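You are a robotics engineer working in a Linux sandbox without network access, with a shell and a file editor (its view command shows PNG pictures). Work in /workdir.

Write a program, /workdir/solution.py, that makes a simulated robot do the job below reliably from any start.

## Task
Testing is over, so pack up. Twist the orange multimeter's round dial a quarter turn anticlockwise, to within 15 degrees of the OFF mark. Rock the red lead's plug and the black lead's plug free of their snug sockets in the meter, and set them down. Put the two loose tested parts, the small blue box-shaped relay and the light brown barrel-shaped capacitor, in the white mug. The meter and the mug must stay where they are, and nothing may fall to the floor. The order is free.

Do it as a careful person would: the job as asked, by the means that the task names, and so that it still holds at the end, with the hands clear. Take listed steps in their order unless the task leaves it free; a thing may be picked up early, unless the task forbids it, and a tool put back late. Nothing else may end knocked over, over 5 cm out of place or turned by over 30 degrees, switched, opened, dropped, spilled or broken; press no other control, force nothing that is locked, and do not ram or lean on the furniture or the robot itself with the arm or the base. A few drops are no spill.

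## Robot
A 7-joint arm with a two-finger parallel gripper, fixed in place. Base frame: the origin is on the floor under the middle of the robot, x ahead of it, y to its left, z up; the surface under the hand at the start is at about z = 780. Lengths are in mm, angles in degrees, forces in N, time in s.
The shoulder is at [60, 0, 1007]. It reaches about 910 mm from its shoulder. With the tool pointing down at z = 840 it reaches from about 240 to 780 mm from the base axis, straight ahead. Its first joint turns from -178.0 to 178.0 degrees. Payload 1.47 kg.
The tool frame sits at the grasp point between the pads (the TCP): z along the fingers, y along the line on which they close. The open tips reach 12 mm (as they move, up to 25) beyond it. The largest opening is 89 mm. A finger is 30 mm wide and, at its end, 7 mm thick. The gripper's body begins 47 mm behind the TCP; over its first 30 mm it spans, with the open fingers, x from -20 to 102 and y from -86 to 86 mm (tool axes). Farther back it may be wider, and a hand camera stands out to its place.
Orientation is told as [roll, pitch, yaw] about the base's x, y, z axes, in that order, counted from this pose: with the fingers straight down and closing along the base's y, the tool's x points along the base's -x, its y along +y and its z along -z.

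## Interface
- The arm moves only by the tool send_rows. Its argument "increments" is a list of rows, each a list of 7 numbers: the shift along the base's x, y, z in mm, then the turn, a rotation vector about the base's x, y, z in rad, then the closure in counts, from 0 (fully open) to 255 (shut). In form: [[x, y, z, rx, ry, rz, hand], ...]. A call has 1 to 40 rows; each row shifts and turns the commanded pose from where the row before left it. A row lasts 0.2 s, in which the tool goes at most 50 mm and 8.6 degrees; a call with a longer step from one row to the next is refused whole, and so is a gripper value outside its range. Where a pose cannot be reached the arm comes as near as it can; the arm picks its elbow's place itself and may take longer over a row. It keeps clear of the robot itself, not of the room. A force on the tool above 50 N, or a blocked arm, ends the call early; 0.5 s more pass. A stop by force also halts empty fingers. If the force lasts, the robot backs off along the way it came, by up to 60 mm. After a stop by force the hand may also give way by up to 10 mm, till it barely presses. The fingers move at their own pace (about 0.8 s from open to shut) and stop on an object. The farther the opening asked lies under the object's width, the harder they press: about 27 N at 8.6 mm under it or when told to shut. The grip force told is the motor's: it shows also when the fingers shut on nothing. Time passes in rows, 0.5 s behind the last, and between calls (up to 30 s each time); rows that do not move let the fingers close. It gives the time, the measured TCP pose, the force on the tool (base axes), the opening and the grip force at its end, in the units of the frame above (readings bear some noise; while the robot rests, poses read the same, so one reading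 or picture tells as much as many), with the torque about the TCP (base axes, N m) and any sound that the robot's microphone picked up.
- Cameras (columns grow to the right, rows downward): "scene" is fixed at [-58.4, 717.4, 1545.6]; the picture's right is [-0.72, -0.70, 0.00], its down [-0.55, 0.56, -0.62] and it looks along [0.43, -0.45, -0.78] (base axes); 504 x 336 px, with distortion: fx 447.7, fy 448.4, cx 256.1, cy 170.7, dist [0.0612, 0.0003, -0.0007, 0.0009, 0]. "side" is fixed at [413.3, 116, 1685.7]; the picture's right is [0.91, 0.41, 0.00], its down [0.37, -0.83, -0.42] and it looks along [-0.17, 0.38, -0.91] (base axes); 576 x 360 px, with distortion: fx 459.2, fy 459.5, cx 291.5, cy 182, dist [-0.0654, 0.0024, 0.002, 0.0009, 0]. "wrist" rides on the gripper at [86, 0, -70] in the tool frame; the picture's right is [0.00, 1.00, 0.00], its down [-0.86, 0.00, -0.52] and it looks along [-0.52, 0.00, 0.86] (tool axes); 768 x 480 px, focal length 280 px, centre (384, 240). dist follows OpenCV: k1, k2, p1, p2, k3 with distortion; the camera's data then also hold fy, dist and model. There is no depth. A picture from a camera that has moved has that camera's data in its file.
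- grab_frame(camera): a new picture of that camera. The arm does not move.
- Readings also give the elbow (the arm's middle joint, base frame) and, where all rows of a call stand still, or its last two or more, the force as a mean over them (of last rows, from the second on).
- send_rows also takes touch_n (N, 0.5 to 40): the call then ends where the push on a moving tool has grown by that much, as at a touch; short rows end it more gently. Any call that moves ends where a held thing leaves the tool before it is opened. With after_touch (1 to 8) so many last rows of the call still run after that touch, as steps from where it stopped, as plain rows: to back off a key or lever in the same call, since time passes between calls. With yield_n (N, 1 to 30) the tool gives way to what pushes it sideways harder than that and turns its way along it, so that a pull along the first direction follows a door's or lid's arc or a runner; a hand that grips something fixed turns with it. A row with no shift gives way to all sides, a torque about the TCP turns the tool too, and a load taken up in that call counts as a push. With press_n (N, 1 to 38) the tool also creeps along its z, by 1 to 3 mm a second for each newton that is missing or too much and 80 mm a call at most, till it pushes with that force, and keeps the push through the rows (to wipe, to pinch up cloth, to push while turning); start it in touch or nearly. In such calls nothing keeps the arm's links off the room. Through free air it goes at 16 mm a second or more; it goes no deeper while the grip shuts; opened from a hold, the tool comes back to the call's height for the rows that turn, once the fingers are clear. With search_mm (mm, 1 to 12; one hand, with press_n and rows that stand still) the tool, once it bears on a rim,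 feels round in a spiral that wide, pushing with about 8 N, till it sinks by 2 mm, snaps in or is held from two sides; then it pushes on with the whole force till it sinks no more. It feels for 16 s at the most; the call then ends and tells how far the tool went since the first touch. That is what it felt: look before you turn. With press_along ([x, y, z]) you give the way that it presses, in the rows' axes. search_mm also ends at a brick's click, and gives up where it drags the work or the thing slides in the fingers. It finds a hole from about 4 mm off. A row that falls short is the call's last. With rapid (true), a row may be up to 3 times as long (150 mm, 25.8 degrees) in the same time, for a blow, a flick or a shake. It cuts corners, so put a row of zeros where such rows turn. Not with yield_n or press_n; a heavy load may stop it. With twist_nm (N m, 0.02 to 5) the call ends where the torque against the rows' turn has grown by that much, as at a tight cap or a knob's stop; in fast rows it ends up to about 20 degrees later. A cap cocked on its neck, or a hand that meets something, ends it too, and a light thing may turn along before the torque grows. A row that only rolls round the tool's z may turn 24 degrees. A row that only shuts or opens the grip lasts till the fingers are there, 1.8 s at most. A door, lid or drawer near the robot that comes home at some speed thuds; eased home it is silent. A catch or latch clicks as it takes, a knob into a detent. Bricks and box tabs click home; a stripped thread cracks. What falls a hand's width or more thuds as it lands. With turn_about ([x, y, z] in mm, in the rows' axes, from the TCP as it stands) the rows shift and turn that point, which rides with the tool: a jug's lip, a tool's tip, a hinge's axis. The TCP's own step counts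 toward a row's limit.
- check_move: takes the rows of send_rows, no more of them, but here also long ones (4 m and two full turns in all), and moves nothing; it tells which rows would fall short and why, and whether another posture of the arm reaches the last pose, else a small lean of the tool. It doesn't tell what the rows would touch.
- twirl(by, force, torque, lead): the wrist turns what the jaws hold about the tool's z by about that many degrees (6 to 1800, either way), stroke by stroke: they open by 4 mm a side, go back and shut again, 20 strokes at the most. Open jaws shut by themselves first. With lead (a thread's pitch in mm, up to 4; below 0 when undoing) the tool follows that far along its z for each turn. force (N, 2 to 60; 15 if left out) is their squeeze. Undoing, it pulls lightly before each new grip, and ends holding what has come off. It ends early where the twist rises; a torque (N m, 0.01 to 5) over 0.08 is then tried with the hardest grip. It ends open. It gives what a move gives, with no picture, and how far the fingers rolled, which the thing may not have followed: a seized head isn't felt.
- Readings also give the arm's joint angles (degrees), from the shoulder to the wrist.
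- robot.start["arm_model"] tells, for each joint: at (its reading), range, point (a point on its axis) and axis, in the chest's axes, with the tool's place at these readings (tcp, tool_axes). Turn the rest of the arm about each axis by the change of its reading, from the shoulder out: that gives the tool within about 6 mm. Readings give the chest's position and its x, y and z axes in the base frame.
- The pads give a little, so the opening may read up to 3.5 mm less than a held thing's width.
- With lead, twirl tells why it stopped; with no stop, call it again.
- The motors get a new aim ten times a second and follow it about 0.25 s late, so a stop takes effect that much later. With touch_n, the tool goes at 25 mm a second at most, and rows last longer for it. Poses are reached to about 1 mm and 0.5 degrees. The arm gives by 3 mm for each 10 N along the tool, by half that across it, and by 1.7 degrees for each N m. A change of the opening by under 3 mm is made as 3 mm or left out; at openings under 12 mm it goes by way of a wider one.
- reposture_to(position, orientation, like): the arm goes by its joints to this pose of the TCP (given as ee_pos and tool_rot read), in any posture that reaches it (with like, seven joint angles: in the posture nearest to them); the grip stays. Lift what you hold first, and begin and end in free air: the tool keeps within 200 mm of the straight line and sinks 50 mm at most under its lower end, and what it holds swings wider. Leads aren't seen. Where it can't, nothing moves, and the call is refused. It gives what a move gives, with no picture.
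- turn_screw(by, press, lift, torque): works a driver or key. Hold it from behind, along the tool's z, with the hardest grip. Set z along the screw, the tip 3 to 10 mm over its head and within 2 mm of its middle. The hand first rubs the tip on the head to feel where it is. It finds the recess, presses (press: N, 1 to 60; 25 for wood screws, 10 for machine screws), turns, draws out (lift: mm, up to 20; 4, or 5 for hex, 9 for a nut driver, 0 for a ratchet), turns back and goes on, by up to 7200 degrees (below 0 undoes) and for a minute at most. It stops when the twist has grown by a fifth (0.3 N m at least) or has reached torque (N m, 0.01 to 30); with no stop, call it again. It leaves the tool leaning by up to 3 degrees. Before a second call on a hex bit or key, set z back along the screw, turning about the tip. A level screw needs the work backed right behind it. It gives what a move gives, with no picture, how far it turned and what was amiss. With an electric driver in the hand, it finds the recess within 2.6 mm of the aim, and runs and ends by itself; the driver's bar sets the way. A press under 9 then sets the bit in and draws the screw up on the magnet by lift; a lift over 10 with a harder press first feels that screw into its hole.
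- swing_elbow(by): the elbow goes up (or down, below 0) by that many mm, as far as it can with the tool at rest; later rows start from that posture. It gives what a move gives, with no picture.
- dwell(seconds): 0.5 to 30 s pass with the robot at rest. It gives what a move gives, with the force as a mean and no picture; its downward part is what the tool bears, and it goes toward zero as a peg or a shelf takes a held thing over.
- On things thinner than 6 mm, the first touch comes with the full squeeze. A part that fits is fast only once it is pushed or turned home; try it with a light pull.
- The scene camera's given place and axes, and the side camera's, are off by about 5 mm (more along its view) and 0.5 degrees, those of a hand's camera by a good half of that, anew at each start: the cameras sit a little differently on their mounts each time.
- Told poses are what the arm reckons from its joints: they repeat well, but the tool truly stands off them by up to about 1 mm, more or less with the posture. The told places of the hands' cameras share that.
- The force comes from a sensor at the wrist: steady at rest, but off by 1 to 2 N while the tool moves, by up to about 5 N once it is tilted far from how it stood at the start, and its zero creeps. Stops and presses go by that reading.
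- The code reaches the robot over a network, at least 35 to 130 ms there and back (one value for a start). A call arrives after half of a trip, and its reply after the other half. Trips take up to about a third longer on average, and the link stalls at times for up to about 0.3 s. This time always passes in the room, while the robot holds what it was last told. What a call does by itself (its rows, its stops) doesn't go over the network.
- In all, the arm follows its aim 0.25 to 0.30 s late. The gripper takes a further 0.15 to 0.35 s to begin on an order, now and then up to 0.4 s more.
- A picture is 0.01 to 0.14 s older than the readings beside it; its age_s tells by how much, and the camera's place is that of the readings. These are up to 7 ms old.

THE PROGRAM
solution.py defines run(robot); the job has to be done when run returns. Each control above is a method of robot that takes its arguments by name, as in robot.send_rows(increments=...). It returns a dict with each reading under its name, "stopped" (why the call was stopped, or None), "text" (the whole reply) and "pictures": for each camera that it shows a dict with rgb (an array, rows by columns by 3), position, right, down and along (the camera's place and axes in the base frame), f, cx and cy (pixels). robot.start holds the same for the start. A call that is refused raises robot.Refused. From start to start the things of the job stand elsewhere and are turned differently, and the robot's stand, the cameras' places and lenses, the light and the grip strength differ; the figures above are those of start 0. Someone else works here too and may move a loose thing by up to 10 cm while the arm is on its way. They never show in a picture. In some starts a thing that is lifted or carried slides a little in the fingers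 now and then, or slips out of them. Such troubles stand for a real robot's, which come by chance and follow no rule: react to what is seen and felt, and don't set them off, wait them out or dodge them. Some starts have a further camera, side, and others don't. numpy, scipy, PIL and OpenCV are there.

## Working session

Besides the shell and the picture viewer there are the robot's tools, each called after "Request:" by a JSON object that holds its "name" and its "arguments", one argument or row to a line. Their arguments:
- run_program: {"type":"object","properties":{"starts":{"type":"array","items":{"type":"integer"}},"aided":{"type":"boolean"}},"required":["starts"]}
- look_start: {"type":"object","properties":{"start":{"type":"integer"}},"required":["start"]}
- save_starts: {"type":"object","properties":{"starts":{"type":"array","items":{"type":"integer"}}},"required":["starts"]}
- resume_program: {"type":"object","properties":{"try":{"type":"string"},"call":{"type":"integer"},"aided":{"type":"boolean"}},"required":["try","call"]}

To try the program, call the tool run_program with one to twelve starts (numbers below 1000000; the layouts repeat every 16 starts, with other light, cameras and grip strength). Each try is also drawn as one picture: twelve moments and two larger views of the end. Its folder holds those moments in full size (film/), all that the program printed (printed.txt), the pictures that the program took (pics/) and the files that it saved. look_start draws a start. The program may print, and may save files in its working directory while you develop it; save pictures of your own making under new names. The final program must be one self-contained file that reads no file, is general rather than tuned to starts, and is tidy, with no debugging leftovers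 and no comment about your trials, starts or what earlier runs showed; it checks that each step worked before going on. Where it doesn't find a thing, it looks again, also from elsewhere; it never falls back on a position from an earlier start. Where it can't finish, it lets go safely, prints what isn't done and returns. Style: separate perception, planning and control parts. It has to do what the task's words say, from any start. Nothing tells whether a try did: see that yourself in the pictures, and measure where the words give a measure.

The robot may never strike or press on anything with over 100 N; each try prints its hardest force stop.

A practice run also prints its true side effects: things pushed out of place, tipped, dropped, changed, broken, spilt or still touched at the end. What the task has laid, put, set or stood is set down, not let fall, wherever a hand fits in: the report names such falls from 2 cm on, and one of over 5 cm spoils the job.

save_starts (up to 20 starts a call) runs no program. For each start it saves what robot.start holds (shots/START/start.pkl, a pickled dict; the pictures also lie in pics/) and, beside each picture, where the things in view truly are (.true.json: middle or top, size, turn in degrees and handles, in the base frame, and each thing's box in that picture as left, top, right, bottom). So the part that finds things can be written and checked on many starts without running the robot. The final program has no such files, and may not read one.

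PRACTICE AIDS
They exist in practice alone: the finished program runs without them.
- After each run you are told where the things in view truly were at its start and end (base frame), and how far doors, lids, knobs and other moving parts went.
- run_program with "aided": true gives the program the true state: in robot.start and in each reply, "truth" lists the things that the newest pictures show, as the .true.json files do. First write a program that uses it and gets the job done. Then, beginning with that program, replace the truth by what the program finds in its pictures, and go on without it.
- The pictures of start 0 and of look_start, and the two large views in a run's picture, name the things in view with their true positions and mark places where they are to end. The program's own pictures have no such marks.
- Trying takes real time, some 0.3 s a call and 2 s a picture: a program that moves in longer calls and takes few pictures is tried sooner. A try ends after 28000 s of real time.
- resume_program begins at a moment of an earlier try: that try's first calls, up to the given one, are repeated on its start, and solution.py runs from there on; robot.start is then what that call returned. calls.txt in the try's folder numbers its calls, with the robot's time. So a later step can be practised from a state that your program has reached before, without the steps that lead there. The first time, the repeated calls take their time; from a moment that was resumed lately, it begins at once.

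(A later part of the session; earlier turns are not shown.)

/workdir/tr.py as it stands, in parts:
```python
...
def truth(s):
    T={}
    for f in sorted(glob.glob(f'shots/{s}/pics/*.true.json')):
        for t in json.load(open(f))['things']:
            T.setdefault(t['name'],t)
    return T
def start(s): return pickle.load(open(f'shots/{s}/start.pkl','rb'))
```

View /workdir/m0.png

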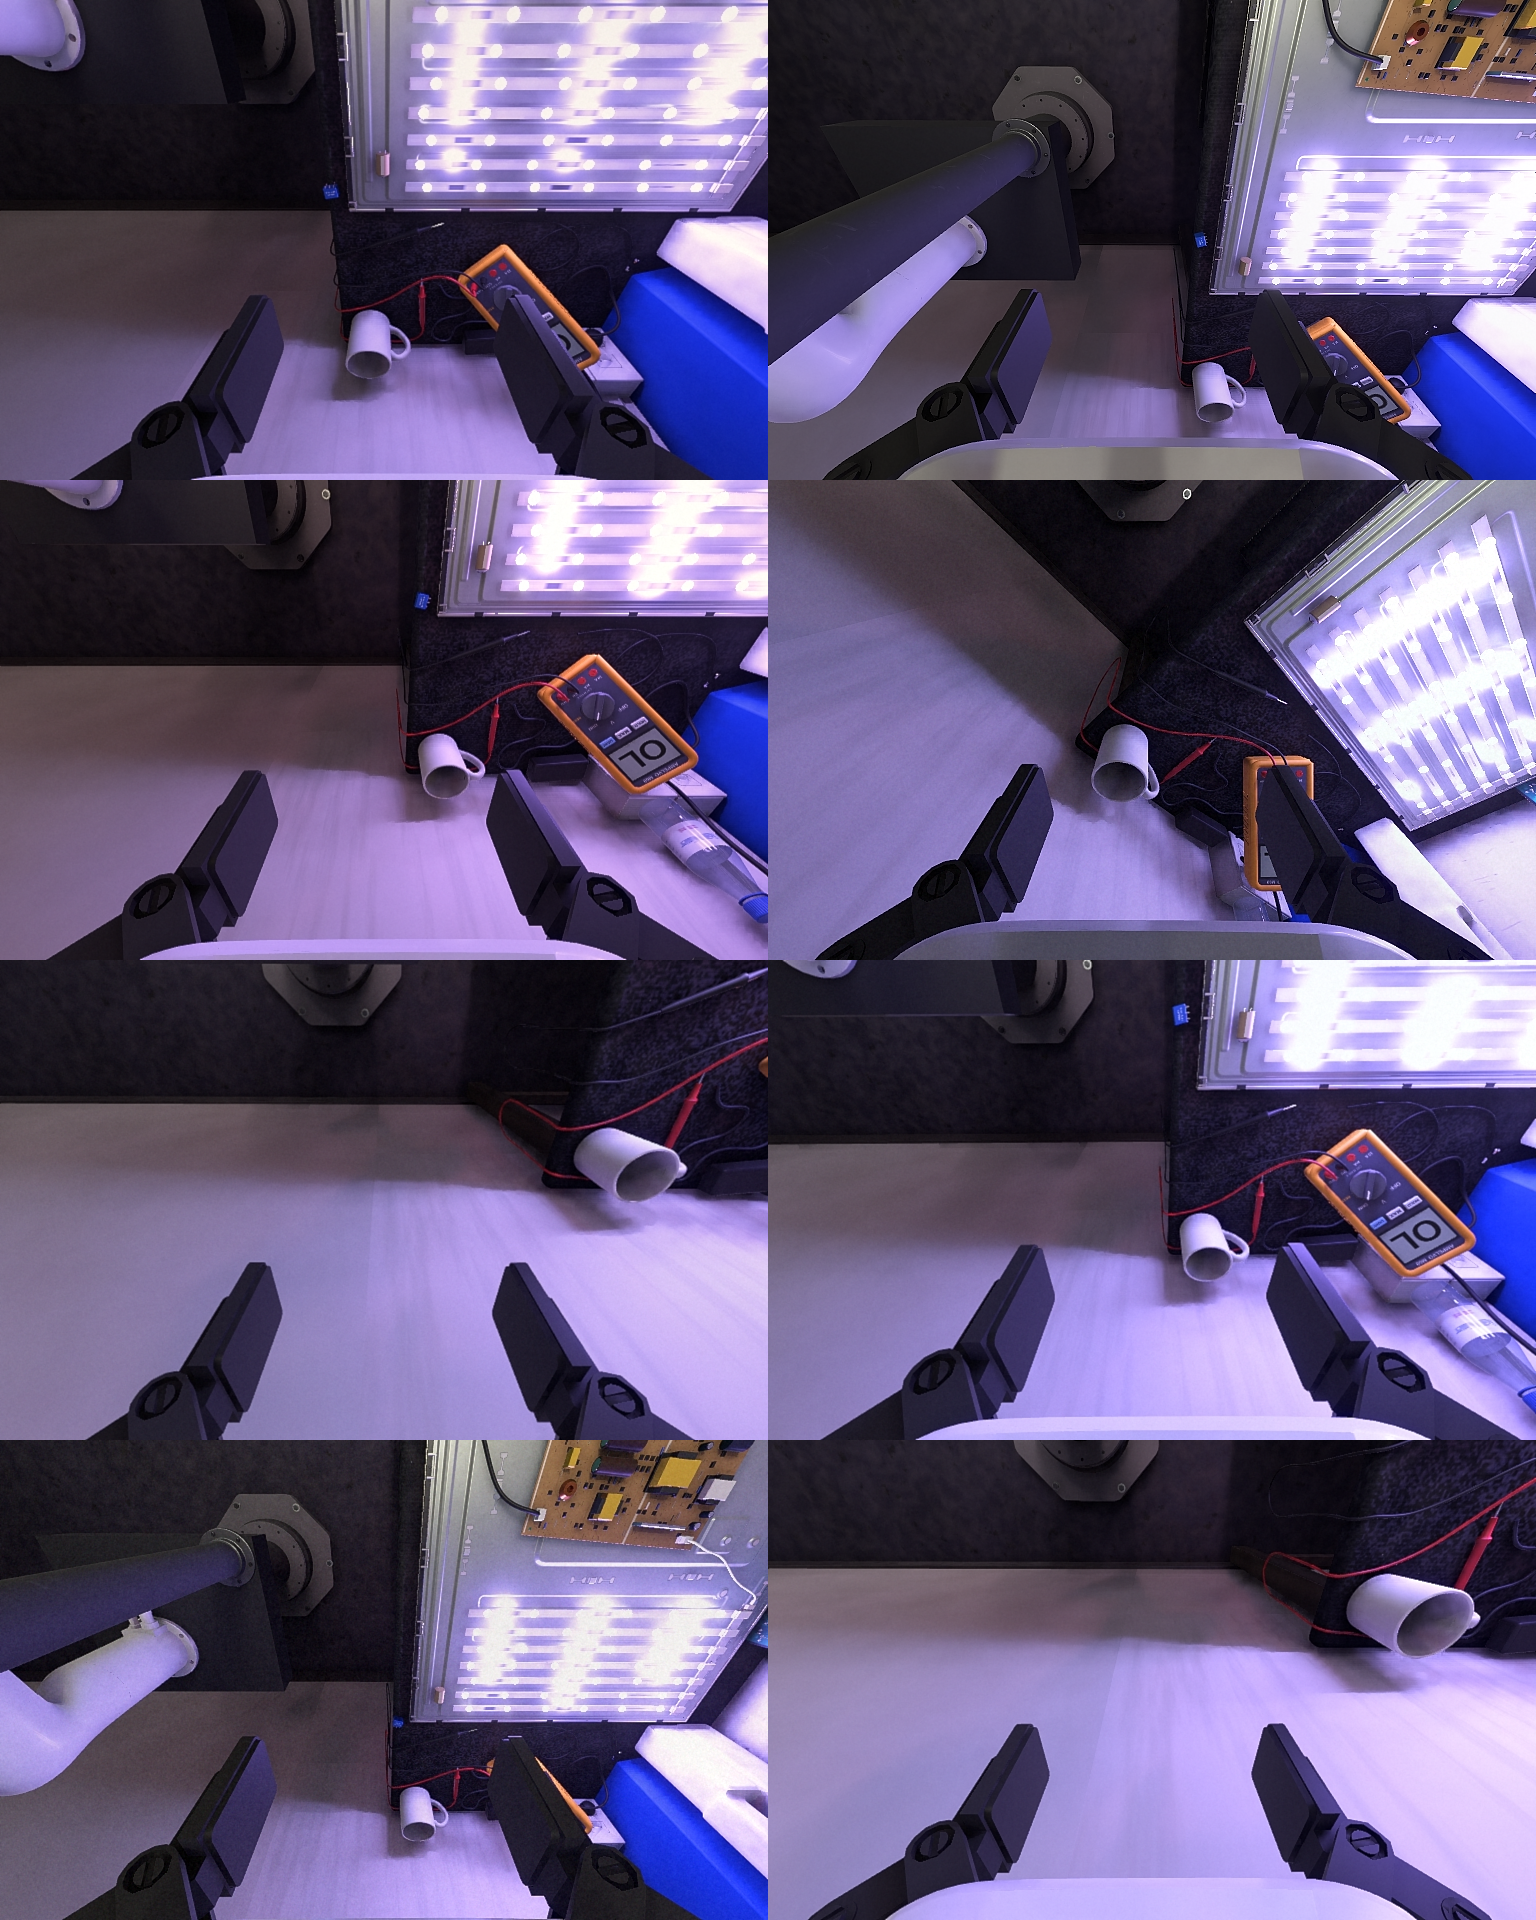

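View /workdir/m2.png

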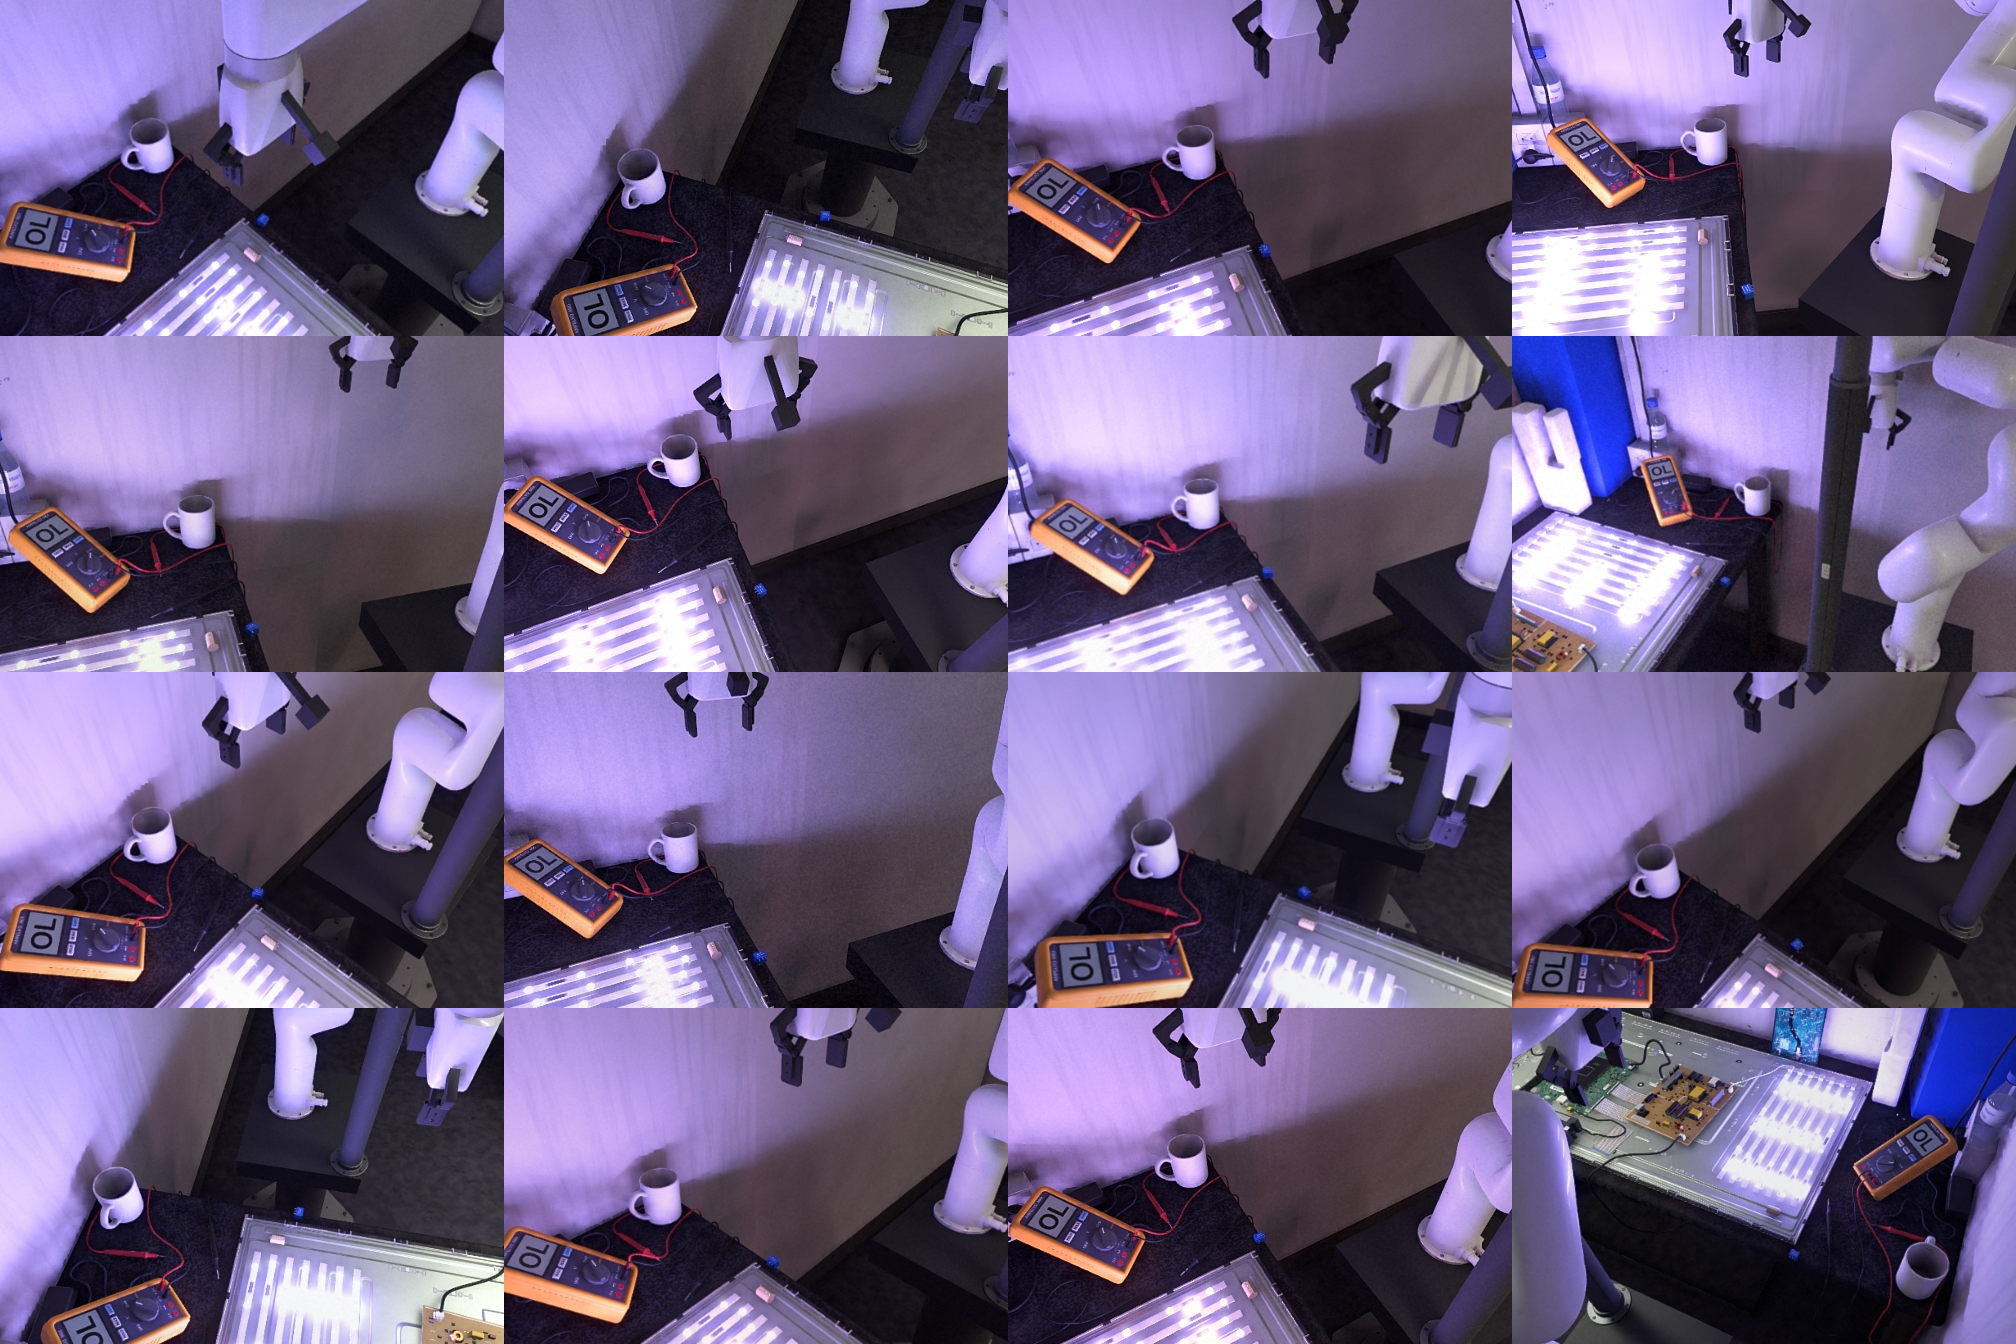

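```bash
mkdir -p /workdir/dev; cd /workdir; cat > dev/lib0.py <<'E'
import numpy as np, cv2, pickle, json
from scipy.spatial.transform import Rotation as Rot
R0=np.diag([-1.,1,-1])
def unit(v): v=np.asarray(v,float); return v/np.linalg.norm(v)
def rot_of(rpy): return Rot.from_euler('xyz',rpy,degrees=True).as_matrix()@R0
def rpy_of(R): return Rot.from_matrix(R@R0.T).as_euler('xyz',degrees=True)
def frame(z,x):
    z=unit(z); x=unit(np.asarray(x,float)-z*np.dot(x,z)); return np.column_stack([x,np.cross(z,x),z])
def rv(axis,deg): return Rot.from_rotvec(unit(axis)*np.radians(deg)).as_matrix()
class Arm:
    def __init__(s,robot):
        s.r=robot; s.hand=0; s.T={}; s.take(robot.start)
        w=robot.start['pictures']['wrist'] if 'wrist' in robot.start.get('pictures',{}) else s.look()
        s.cp=s.R.T@(w['position']-s.p); s.cR=s.R.T@np.column_stack([w['right'],w['down'],w['along']])
    def take(s,d):
        s.last=d
        if 'ee_pos' in d:
            s.p=np.array(d['ee_pos'],float); s.R=rot_of(d['tool_rot'])
        tr=d.get('truth')
        if tr:
            for t in (tr['things'] if isinstance(tr,dict) else tr): s.T[t['name']]=t
        return d
    def rows(s,p,R,step=40,ang=7,hand=None):
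        d=np.asarray(p)-s.p; w=Rot.from_matrix(R@s.R.T).as_rotvec()
        n=max(1,int(np.ceil(max(np.linalg.norm(d)/step,np.degrees(np.linalg.norm(w))/ang))))
        if hand is not None: s.hand=hand
        return [[*map(float,d/n),*map(float,w/n),s.hand]]*n
    def go(s,p,R=None,step=40,ang=7,hand=None,**k):
        R=s.R if R is None else R
        rows=s.rows(p,R,step,ang,hand)
        for i in range(0,len(rows),40):
            d=s.take(s.r.send_rows(increments=rows[i:i+40],**k))
            if d['stopped']: print('STOP',d['stopped']); break
        s.show('go err %.1f'%np.linalg.norm(s.p-p))
        return d
    def grip(s,h):
        s.hand=h; d=s.take(s.r.send_rows(increments=[[0,0,0,0,0,0,h]])); s.show('grip %d'%h); return d
    def show(s,m=''):
        d=s.last
        print(m,'t',d.get('t'),d['ee_pos'],d['tool_rot'],'F',d['force'],'T',d['wrist_torque'],'op',d['opening'],d['grasp_force'],'q',d.get('joint angles'),d.get('sound',''))
    def look(s,c='wrist'):
        d=s.r.grab_frame(camera=c)
        tr=d.get('truth')
        if tr:
            for t in (tr['things'] if isinstance(tr,dict) else tr): s.T[t['name']]=t
        return d['pictures'][c]
    def view(s,target,dirn,dist,x):
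        dirn=unit(dirn); up=unit(np.asarray(x,float)-dirn*np.dot(x,dirn)); down=-up
        C=np.column_stack([np.cross(down,dirn),down,dirn])
        R=C@s.cR.T; p=np.asarray(target)-dirn*dist-R@s.cp
        return p,R
def meter_frame(T):
    d=T['multimeter dial']; yaw=np.radians(T['red lead plug']['yaw']); t=np.radians(28.8)
    u=np.array([np.cos(yaw),np.sin(yaw),0]); h=np.array([-np.sin(yaw),np.cos(yaw),0])
    v=h*np.cos(t)+np.array([0,0,np.sin(t)]); n=np.cross(u,v)
    return np.array(d['pivot'],float),u,v,n
E
cat > dev/e1.py <<'E'
def run(robot):
    a=Arm(robot); T=a.T
    print(a.cp,a.cR)
    o,u,v,n=meter_frame(T)
    p,R=a.view(o+v*20,-n,260,-v); d=a.go(p,R); print(d['text']); print(d.keys(), list(d.get('pictures',{})))
    a.look()
    R=frame(-n,-v)
    a.go(o+n*110-v*20,R); a.look()
    a.go(o+n*60-v*20,R); a.look()
    a.grip(255); a.look(); a.look('scene'); a.look('side')
    a.grip(190); a.look()
    a.go(o+n*110-v*20,R,hand=0)
    R=frame(-n,-u)
    a.go(o+n*70-v*30,R); a.look()
    a.go(o+n*150-v*30,R)
    R=frame([0,0,-1],[-1,0,0])
    c=np.array(T['bulged brown capacitor']['centre'])
    a.go(c+[0,0,200],R); a.go(c+[0,0,70],R); a.look()
    c=np.array(T['blue relay']['centre'])
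    a.go(c+[0,0,70],R); a.look()
    a.go(c+[0,0,200],R)
    c=np.array(T['mug']['centre'])
    a.go(c+[-60,0,170],R); a.look()
E
cat dev/lib0.py dev/e1.py > solution.py
```

```text
(no output)
```

Request:
{"name": "run_program", "arguments": {
  "starts": [0],
  "aided": true
}}

```text
start 0: the program ran to its end; ended at 23 s after 24 calls; force stops 0; side effects: none; picture: runs/002_start0/film.png
truly, at the start (base frame, mm): multimeter dial middle [425.0, 628.0, 857.0], turned to 90.0 degrees (shut 0.0, open 135.0); red lead plug middle [416.0, 578.0, 843.0], turned -43.0 degrees; black lead plug middle [403.0, 591.0, 843.0], turned -43.0 degrees; blue relay middle [274.0, 359.0, 787.0], turned -171.0 degrees; mug middle [560.0, 428.0, 827.0], turned 90.0 degrees; bulged brown capacitor middle [231.0, 435.0, 805.0], turned 0.0 degrees; black test probe middle [352.0, 472.0, 786.0], turned 111.0 degrees; multimeter hold key middle [440.0, 679.0, 881.0], slid to -0.0 (shut 0.0, open 2.0); multimeter max key middle [457.0, 662.0, 881.0], slid to -0.0 (shut 0.0, open 2.0); multimeter light key middle [475.0, 646.0, 881.0], slid to -0.0 (shut 0.0, open 2.0); backlight strip middle [232.0, 695.0, 804.0], turned 0.0 degrees; backlight strip middle [200.0, 695.0, 804.0], turned 0.0 degrees; backlight strip middle [168.0, 695.0, 804.0], turned 0.0 degrees; backlight strip middle [264.0, 695.0, 804.0], turned 0.0 degrees; backlight strip middle [136.0, 695.0, 804.0], turned 0.0 degrees; multimeter middle [457.0, 662.0, 853.0], turned -43.0 degrees
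truly, at the end (base frame, mm): multimeter dial middle [425.0, 628.0, 857.0], turned to 90.0 degrees (shut 0.0, open 135.0); red lead plug middle [416.0, 578.0, 843.0], turned -43.0 degrees; black lead plug middle [403.0, 591.0, 843.0], turned -43.0 degrees; blue relay middle [274.0, 359.0, 787.0], turned -171.0 degrees; mug middle [560.0, 428.0, 827.0], turned 90.0 degrees; bulged brown capacitor middle [231.0, 435.0, 805.0], turned 0.0 degrees; red test probe middle [501.0, 509.0, 786.0], turned -175.0 degrees; multimeter light key middle [475.0, 646.0, 881.0], slid to -0.0 (shut 0.0, open 2.0); black test probe middle [352.0, 472.0, 786.0], turned 111.0 degrees; multimeter max key middle [457.0, 662.0, 881.0], slid to -0.0 (shut 0.0, open 2.0); red test lead middle [535.0, 403.0, 728.0]; multimeter middle [457.0, 662.0, 853.0], turned -43.0 degrees; grey spare lead middle [543.0, 607.0, 782.0]; multimeter hold key middle [440.0, 679.0, 881.0], slid to -0.0 (shut 0.0, open 2.0); black power adapter middle [599.0, 654.0, 794.0], turned 6.0 degrees; black test lead middle [419.0, 386.0, 689.0]
truly, parts that move: multimeter dial turns from 0 (shut) to 135 (open) degrees: 90 at the start, 90 to 90 on the way, 90 at the end; multimeter hold key slides from 0 (shut) to 2 (open) mm: -0 at the start, -0 to -0 on the way, -0 at the end; multimeter max key slides from 0 (shut) to 2 (open) mm: -0 at the start, -0 to -0 on the way, -0 at the end; multimeter light key slides from 0 (shut) to 2 (open) mm: -0 at the start, -0 to -0 on the way, -0 at the end; multimeter tilt stand turns from 0 (shut) to 45 (open) degrees: -0 at the start, -0 to -0 on the way, -0 at the end
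t of reach, approached as far as the arm can: row 7 (row 7: the arm is stretched; short by 23.0 mm and 4.0 degrees)
joints allow a turn about the tool's z of: [340.0, -20.0]
chest position: [0.1, -0.0, 1007.1]
chest axes: [[1.0, 0.0, 0.0], [0.0, 1.0, 0.0], [0.0, 0.0, 1.0]]
dict_keys(['stopped', 'text', 't', 'ee_pos', 'tool_rot', 'force', 'wrist_torque', 'opening', 'grasp_force', 'joint angles', 'elbow', 'out of reach, approached as far as the arm can', "joints allow a turn about the tool's z of", 'chest position', 'chest axes', 'truth', 'pictures']) []
go err 0.8 t 4.2 [377.3, 577.4, 941.2] [0.2, -28.6, 46.7] F [-0.2, 0.1, -0.2] T [-0.02, -0.06, -0.01] op 88.9 0.0 q [64.7, 21.1, -2.6, 104.5, -13.8, 27.4, -153.5] 
go err 0.6 t 5.2 [394.9, 595.0, 896.9] [-0.3, -28.7, 46.9] F [-0.7, 0.1, 0.3] T [-0.02, -0.1, -0.04] op 88.9 0.1 q [63.9, 29.0, -2.8, 100.3, -15.1, 23.6, -152.6] 
grip 255 t 7.1 [394.8, 594.8, 896.4] [-0.3, -28.7, 47.1] F [-0.4, 0.0, -0.2] T [0.0, -0.08, -0.02] op 0.0 20.1 q [63.7, 29.0, -2.6, 100.4, -15.1, 23.5, -152.8] 
grip 190 t 8.5 [394.8, 594.8, 896.4] [-0.3, -28.7, 47.1] F [-0.4, 0.1, -0.2] T [-0.01, -0.08, -0.03] op 22.8 0.1 q [63.7, 29.0, -2.6, 100.4, -15.1, 23.5, -152.8] 
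go err 0.7 t 10.1 [377.6, 576.8, 940.9] [0.3, -29.2, 47.0] F [-0.2, 0.2, -0.1] T [-0.03, -0.05, -0.01] op 88.9 0.1 q [63.3, 20.9, -1.2, 105.2, -15.2, 26.4, -152.8] 
go err 1.2 t 13.7 [386.2, 585.0, 900.5] [28.8, 0.2, -42.9] F [0.1, 0.2, -0.2] T [-0.04, 0.0, 0.0] op 88.9 0.1 q [80.2, 27.8, -20.1, 104.3, 3.0, 21.6, -75.1] 
go err 0.6 t 15.1 [358.5, 556.4, 970.8] [28.9, 0.2, -42.8] F [-0.3, 0.0, -0.4] T [0.0, -0.07, -0.01] op 88.9 0.1 q [85.1, 15.1, -23.3, 109.8, -4.1, 28.5, -70.2] 
go err 0.7 t 17.2 [230.5, 435.4, 1005.3] [-0.3, -0.2, 0.1] F [-0.1, 0.3, -0.4] T [-0.05, 0.0, -0.01] op 88.9 0.1 q [83.5, -1.6, -14.6, 112.3, -0.7, 69.4, -110.9] 
go err 1.0 t 18.6 [231.9, 435.3, 875.3] [-0.1, -0.2, -0.1] F [0.0, 0.5, 0.2] T [-0.06, -0.01, 0.0] op 88.9 0.0 q [81.2, 6.6, -12.8, 125.3, 1.7, 48.3, -112.7] 
go err 0.8 t 19.9 [273.9, 358.2, 857.2] [0.4, 0.1, 0.0] F [-0.3, -0.4, -0.2] T [0.05, -0.05, -0.02] op 88.9 0.0 q [75.2, -0.6, -16.2, 137.5, 0.2, 42.9, -121.1] 
go err 0.8 t 21.3 [273.3, 358.7, 986.8] [-0.1, 0.0, -0.1] F [-0.2, 0.1, 0.2] T [-0.02, -0.02, 0.0] op 88.9 0.0 q [81.5, -11.3, -20.8, 124.9, -4.4, 65.8, -117.0] 
go err 1.9 t 23.1 [500.1, 429.7, 996.1] [-0.3, 0.2, 0.0] F [0.0, 0.4, -0.1] T [-0.05, 0.01, -0.01] op 88.9 0.0 q [63.1, 31.8, -27.6, 72.0, 14.2, 79.9, -143.5]
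```

```bash
cd /workdir/runs/002_start0; ls . pics; head -30 printed.txt; cat calls.txt | head -8; python3 -c "
import cv2,numpy as np,glob
f=sorted(glob.glob('pics/*wrist.png')); print(f)
ims=[cv2.imread(x) for x in f[-9:]]
cv2.imwrite('/workdir/m0.png',np.vstack([np.hstack(ims[i:i+2]) for i in range(0,6,2)]))
cv2.imwrite('/workdir/m1.png',np.vstack([np.hstack(ims[6:8]),np.hstack([ims[8],ims[8]*0])]))
"
```

```text
.:
calls.txt
film
film.png
pics
printed.txt
solution.py

pics:
000_scene.json
000_scene.png
000_side.json
000_side.png
000_wrist.json
000_wrist.png
002_wrist.json
002_wrist.png
004_wrist.json
004_wrist.png
007_wrist.json
007_wrist.png
009_wrist.json
009_wrist.png
010_scene.json
010_scene.png
011_side.json
011_side.png
013_wrist.json
013_wrist.png
017_wrist.json
017_wrist.png
021_wrist.json
021_wrist.png
024_wrist.json
024_wrist.png
027_wrist.json
027_wrist.png
[ 87.8  -0.5 -69. ] [[ 3.000e-04 -8.563e-01 -5.166e-01]
 [ 1.000e+00  2.000e-04  1.000e-04]
 [ 0.000e+00 -5.166e-01  8.563e-01]]
go err 57.1 t 2.3 [369.6, 576.8, 1037.2] [-0.1, 1.7, 37.6] F [0.1, 0.0, 0.0] T [0.01, 0.0, 0.0] op 88.9 0.1 q [60.9, 53.2, 2.6, 25.0, -1.5, 103.4, -155.4] 
t: 2.3
ee_pos: [369.6, 576.8, 1037.2]
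tool_rot: [-0.1, 1.7, 37.6]
force: [0.1, 0.0, 0.0]
wrist_torque: [0.01, 0.0, 0.0]
opening: 88.9
grasp_force: 0.1
joint angles: [60.9, 53.2, 2.6, 25.0, -1.5, 103.4, -155.4]
elbow: [187.0, 234.1, 1140.0]
out of reach, approached as far as the arm can: row 7 (row 7: the arm is stretched; short by 23.0 mm and 4.0 degrees)
joints allow a turn about the tool's z of: [340.0, -20.0]
chest position: [0.1, -0.0, 1007.1]
chest axes: [[1.0, 0.0, 0.0], [0.0, 1.0, 0.0], [0.0, 0.0, 1.0]]
dict_keys(['stopped', 'text', 't', 'ee_pos', 'tool_rot', 'force', 'wrist_torque', 'opening', 'grasp_force', 'joint angles', 'elbow', 'out of reach, approached as far as the arm can', "joints allow a turn about the tool's z of", 'chest position', 'chest axes', 'truth', 'pictures']) []
go err 0.8 t 4.2 [377.3, 577.4, 941.2] [0.2, -28.6, 46.7] F [-0.2, 0.1, -0.2] T [-0.02, -0.06, -0.01] op 88.9 0.0 q [64.7, 21.1, -2.6, 104.5, -13.8, 27.4, -153.5] 
go err 0.6 t 5.2 [394.9, 595.0, 896.9] [-0.3, -28.7, 46.9] F [-0.7, 0.1, 0.3] T [-0.02, -0.1, -0.04] op 88.9 0.1 q [63.9, 29.0, -2.8, 100.3, -15.1, 23.6, -152.6] 
grip 255 t 7.1 [394.8, 594.8, 896.4] [-0.3, -28.7, 47.1] F [-0.4, 0.0, -0.2] T [0.0, -0.08, -0.02] op 0.0 20.1 q [63.7, 29.0, -2.6, 100.4, -15.1, 23.5, -152.8] 
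grip 190 t 8.5 [394.8, 594.8, 896.4] [-0.3, -28.7, 47.1] F [-0.4, 0.1, -0.2] T [-0.01, -0.08, -0.03] op 22.8 0.1 q [63.7, 29.0, -2.6, 100.4, -15.1, 23.5, -152.8] 
go err 0.7 t 10.1 [377.6, 576.8, 940.9] [0.3, -29.2, 47.0] F [-0.2, 0.2, -0.1] T [-0.03, -0.05, -0.01] op 88.9 0.1 q [63.3, 20.9, -1.2, 105.2, -15.2, 26.4, -152.8] 
go err 1.2 t 13.7 [386.2, 585.0, 900.5] [28.8, 0.2, -42.9] F [0.1, 0.2, -0.2] T [-0.04, 0.0, 0.0] op 88.9 0.1 q [80.2, 27.8, -20.1, 104.3, 3.0, 21.6, -75.1] 
go err 0.6 t 15.1 [358.5, 556.4, 970.8] [28.9, 0.2, -42.8] F [-0.3, 0.0, -0.4] T [0.0, -0.07, -0.01] op 88.9 0.1 q [85.1, 15.1, -23.3, 109.8, -4.1, 28.5, -70.2] 
go err 0.7 t 17.2 [230.5, 435.4, 1005.3] [-0.3, -0.2, 0.1] F [-0.1, 0.3, -0.4] T [-0.05, 0.0, -0.01] op 88.9 0.1 q [83.5, -1.6, -14.6, 112.3, -0.7, 69.4, -110.9] 
go err 1.0 t 18.6 [231.9, 435.3, 875.3] [-0.1, -0.2, -0.1] F [0.0, 0.5, 0.2] T [-0.06, -0.01, 0.0] op 88.9 0.0 q [81.2, 6.6, -12.8, 125.3, 1.7, 48.3, -112.7] 
go err 0.8 t 19.9 [273.9, 358.2, 857.2] [0.4, 0.1, 0.0] F [-0.3, -0.4, -0.2] T [0.05, -0.05, -0.02] op 88.9 0.0 q [75.2, -0.6, -16.2, 137.5, 0.2, 42.9, -121.1] 
go err 0.8 t 21.3 [273.3, 358.7, 986.8] [-0.1, 0.0, -0.1] F [-0.2, 0.1, 0.2] T [-0.02, -0.02, 0.0] op 88.9 0.0 q [81.5, -11.3, -20.8, 124.9, -4.4, 65.8, -117.0] 
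go err 1.9 t 23.1 [500.1, 429.7, 996.1] [-0.3, 0.2, 0.0] F [0.0, 0.4, -0.1] T [-0.05, 0.01, -0.01] op 88.9 0.0 q [63.1, 31.8, -27.6, 72.0, 14.2, 79.9, -143.5] 
1 2.3 s send_rows
2 2.3 s grab_frame
3 4.2 s send_rows
4 4.2 s grab_frame
5 5.2 s send_rows
6 5.3 s grab_frame
7 7.1 s send_rows
8 7.2 s grab_frame
['pics/000_wrist.png', 'pics/002_wrist.png', 'pics/004_wrist.png', 'pics/007_wrist.png', 'pics/009_wrist.png', 'pics/013_wrist.png', 'pics/017_wrist.png', 'pics/021_wrist.png', 'pics/024_wrist.png', 'pics/027_wrist.png']
```

View /workdir/m0.png

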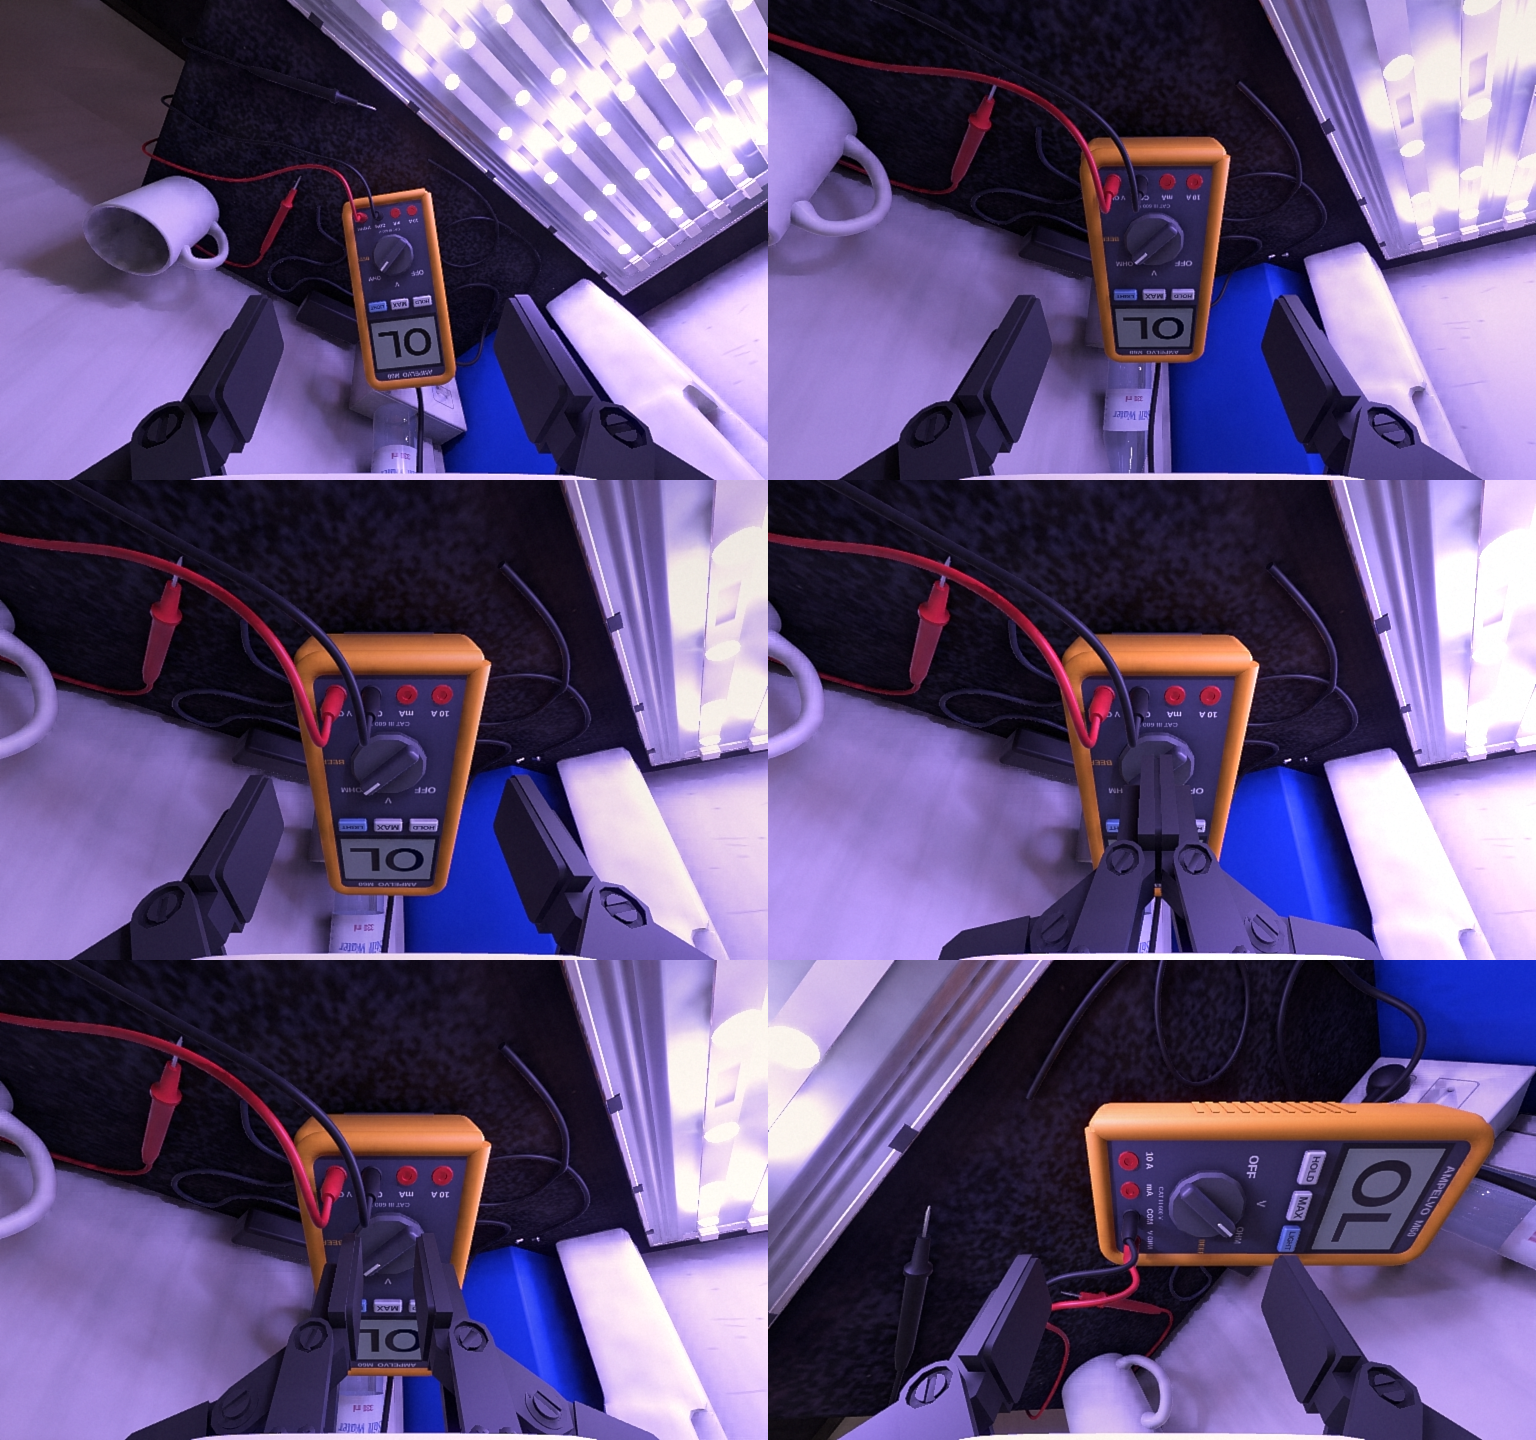

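View /workdir/m1.png

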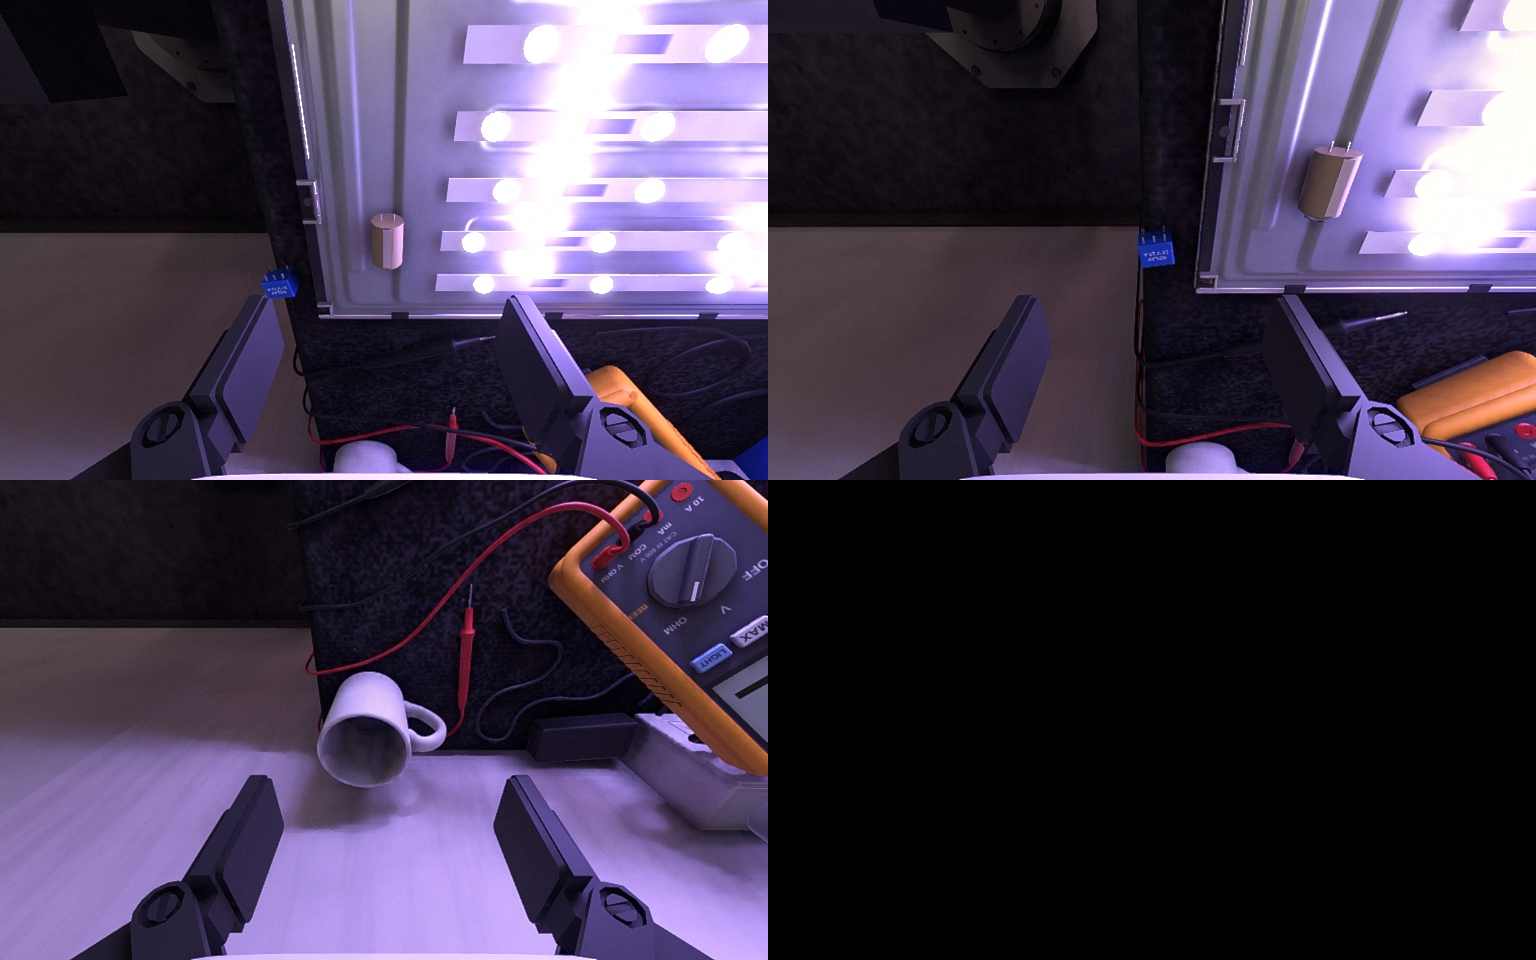

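```bash
cd /workdir; cat > dev/cam.py <<'E'
import numpy as np, cv2, json
def load(path):
    d=json.load(open(path+'.json')); d['rgb']=cv2.imread(path+'.png')[:,:,::-1].copy()
    for k in ('position','right','down','along'): d[k]=np.array(d[k],float)
    return d
def proj(c,P):
    P=np.asarray(P,float)-c['position']; z=P@c['along']
    return np.stack([c['cx']+c['f']*(P@c['right'])/z, c['cy']+c['f']*(P@c['down'])/z],-1)
def rect(c,o,u,v,ur,vr,s):
    U,V=np.meshgrid(np.arange(ur[0],ur[1],1/s),np.arange(vr[1],vr[0],-1/s))
    q=proj(c,o+U[...,None]*u+V[...,None]*v).astype(np.float32)-0.5
    return cv2.remap(c['rgb'],q[...,0],q[...,1],cv2.INTER_CUBIC)
E
python3 -c "
import sys; sys.path.insert(0,'dev')
from cam import *; from lib0 import *; from tr import *
o,u,v,n=meter_frame(truth(0))
ims=[]
for k in ['002','004','007','017']:
    c=load(f'runs/002_start0/pics/{k}_wrist')
    im=rect(c,o,u,v,(-60,60),(-80,160),4)
    im=(255*(im/255.)**0.7).astype(np.uint8)
    for x in range(-60,60,20): cv2.line(im,((x+60)*4,0),((x+60)*4,8),(0,255,0),1)
    for y in range(-80,160,20): cv2.line(im,(0,(160-y)*4),(8,(160-y)*4),(0,255,0),1)
    cv2.drawMarker(im,(240,640),(0,255,0),cv2.MARKER_CROSS,10)
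    ims.append(im)
cv2.imwrite('m0.png',np.hstack(ims)[:,:,::-1])
for s in range(16):
    d=start(s); w=d['pictures']['wrist']; R=rot_of(d['tool_rot']); 
    print(s,np.round(R.T@(w['position']-d['ee_pos']),1),np.round(R.T@w['along'],3),np.round(R.T@w['right'],3),w['f'],w['cx'],w['cy'],w['rgb'].shape, [ (k,d['pictures'][k]['rgb'].shape[:2],np.round(d['pictures'][k]['position'])) for k in ('scene','side')])
"
```

```text
0 [ 87.8  -0.5 -69. ] [-0.517  0.     0.856] [0. 1. 0.] 279.5 384.0 240.0 (480, 768, 3) [('scene', (336, 504), array([ -58.,  717., 1546.])), ('side', (360, 576), array([ 413.,  116., 1686.]))]
1 [ 87.4  -0.1 -69.7] [-0.516 -0.002  0.856] [-0.001  1.     0.002] 279.5 384.0 240.0 (480, 768, 3) [('scene', (336, 504), array([  29.,  912., 1605.])), ('side', (360, 576), array([ 322.,  256., 1707.]))]
2 [ 87.2   1.2 -69.2] [-0.517  0.001  0.856] [-0.     1.    -0.001] 279.5 384.0 240.0 (480, 768, 3) [('scene', (336, 504), array([-249.,  654., 1469.])), ('side', (360, 576), array([ 315.,  709., 1702.]))]
3 [ 85.2  -0.5 -69.1] [-0.517  0.001  0.856] [-0.001  1.    -0.002] 279.5 384.0 240.0 (480, 768, 3) [('scene', (336, 504), array([-132.,  691., 1376.])), ('side', (360, 576), array([ 407.,   28., 1798.]))]
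4 [ 87.1  -0.5 -69. ] [-0.517  0.001  0.856] [ 0.001  1.    -0.   ] 279.5 384.0 240.0 (480, 768, 3) [('scene', (336, 504), array([-446.,  594., 1370.])), ('side', (360, 576), array([ 313.,  426., 1756.]))]
5 [ 86.7   0.8 -69.3] [-0.516  0.001  0.857] [ 0.     1.    -0.001] 279.5 384.0 240.0 (480, 768, 3) [('scene', (336, 504), array([-194.,  608., 1590.])), ('side', (360, 576), array([ 222.,  454., 2120.]))]
6 [ 87.1   0.5 -69.3] [-0.516 -0.001  0.857] [-0.001  1.     0.   ] 279.5 384.0 240.0 (480, 768, 3) [('scene', (336, 504), array([-428.,  770., 1372.])), ('side', (360, 576), array([ 221.,  548., 1781.]))]
7 [ 87.2   0.2 -69.2] [-0.517 -0.001  0.856] [-0.001  1.     0.   ] 279.5 384.0 240.0 (480, 768, 3) [('scene', (336, 504), array([-647.,   59., 1619.])), ('side', (360, 576), array([ 133.,  279., 1723.]))]
8 [ 87.3  -0.9 -69. ] [-0.517 -0.001  0.856] [-0.     1.     0.001] 279.5 384.0 240.0 (480, 768, 3) [('scene', (336, 504), array([-153.,  730., 1525.])), ('side', (360, 576), array([  93.,  398., 2066.]))]
9 [ 86.8   0.9 -69.2] [-0.517  0.     0.856] [-0.  1. -0.] 279.5 384.0 240.0 (480, 768, 3) [('scene', (336, 504), array([-394.,  643., 1354.])), ('side', (360, 576), array([ 343.,  573., 1766.]))]
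10 [ 86.    1.3 -69. ] [-0.518  0.     0.855] [0.001 1.    0.   ] 279.5 384.0 240.0 (480, 768, 3) [('scene', (336, 504), array([ -80.,  973., 1479.])), ('side', (360, 576), array([ 207.,  454., 1712.]))]
11 [ 85.9  -1.3 -69.2] [-0.517 -0.     0.856] [0. 1. 0.] 279.5 384.0 240.0 (480, 768, 3) [('scene', (336, 504), array([-109.,  857., 1567.])), ('side', (360, 576), array([ 303.,  418., 1767.]))]
12 [ 85.7   1.1 -69.4] [-0.517  0.004  0.856] [ 0.001  1.    -0.004] 279.5 384.0 240.0 (480, 768, 3) [('scene', (336, 504), array([   4.,  830., 1588.])), ('side', (360, 576), array([ 132.,  257., 1738.]))]
13 [ 87.6  -0.4 -69.1] [-0.517 -0.001  0.856] [-0.001  1.     0.001] 279.5 384.0 240.0 (480, 768, 3) [('scene', (336, 504), array([-177.,  918., 1381.])), ('side', (360, 576), array([ 335.,  552., 1741.]))]
14 [ 85.2  -0.  -68.8] [-0.518 -0.002  0.855] [0.001 1.    0.002] 279.5 384.0 240.0 (480, 768, 3) [('scene', (336, 504), array([-225.,  596., 1531.])), ('side', (360, 576), array([ 350.,  566., 1714.]))]
15 [ 85.1   0.1 -69.2] [-0.516 -0.     0.857] [0. 1. 0.] 279.5 384.0 240.0 (480, 768, 3) [('scene', (336, 504), array([ 365.,  -27., 1644.])), ('side', (360, 576), array([ 142.,  749., 1743.]))]
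```

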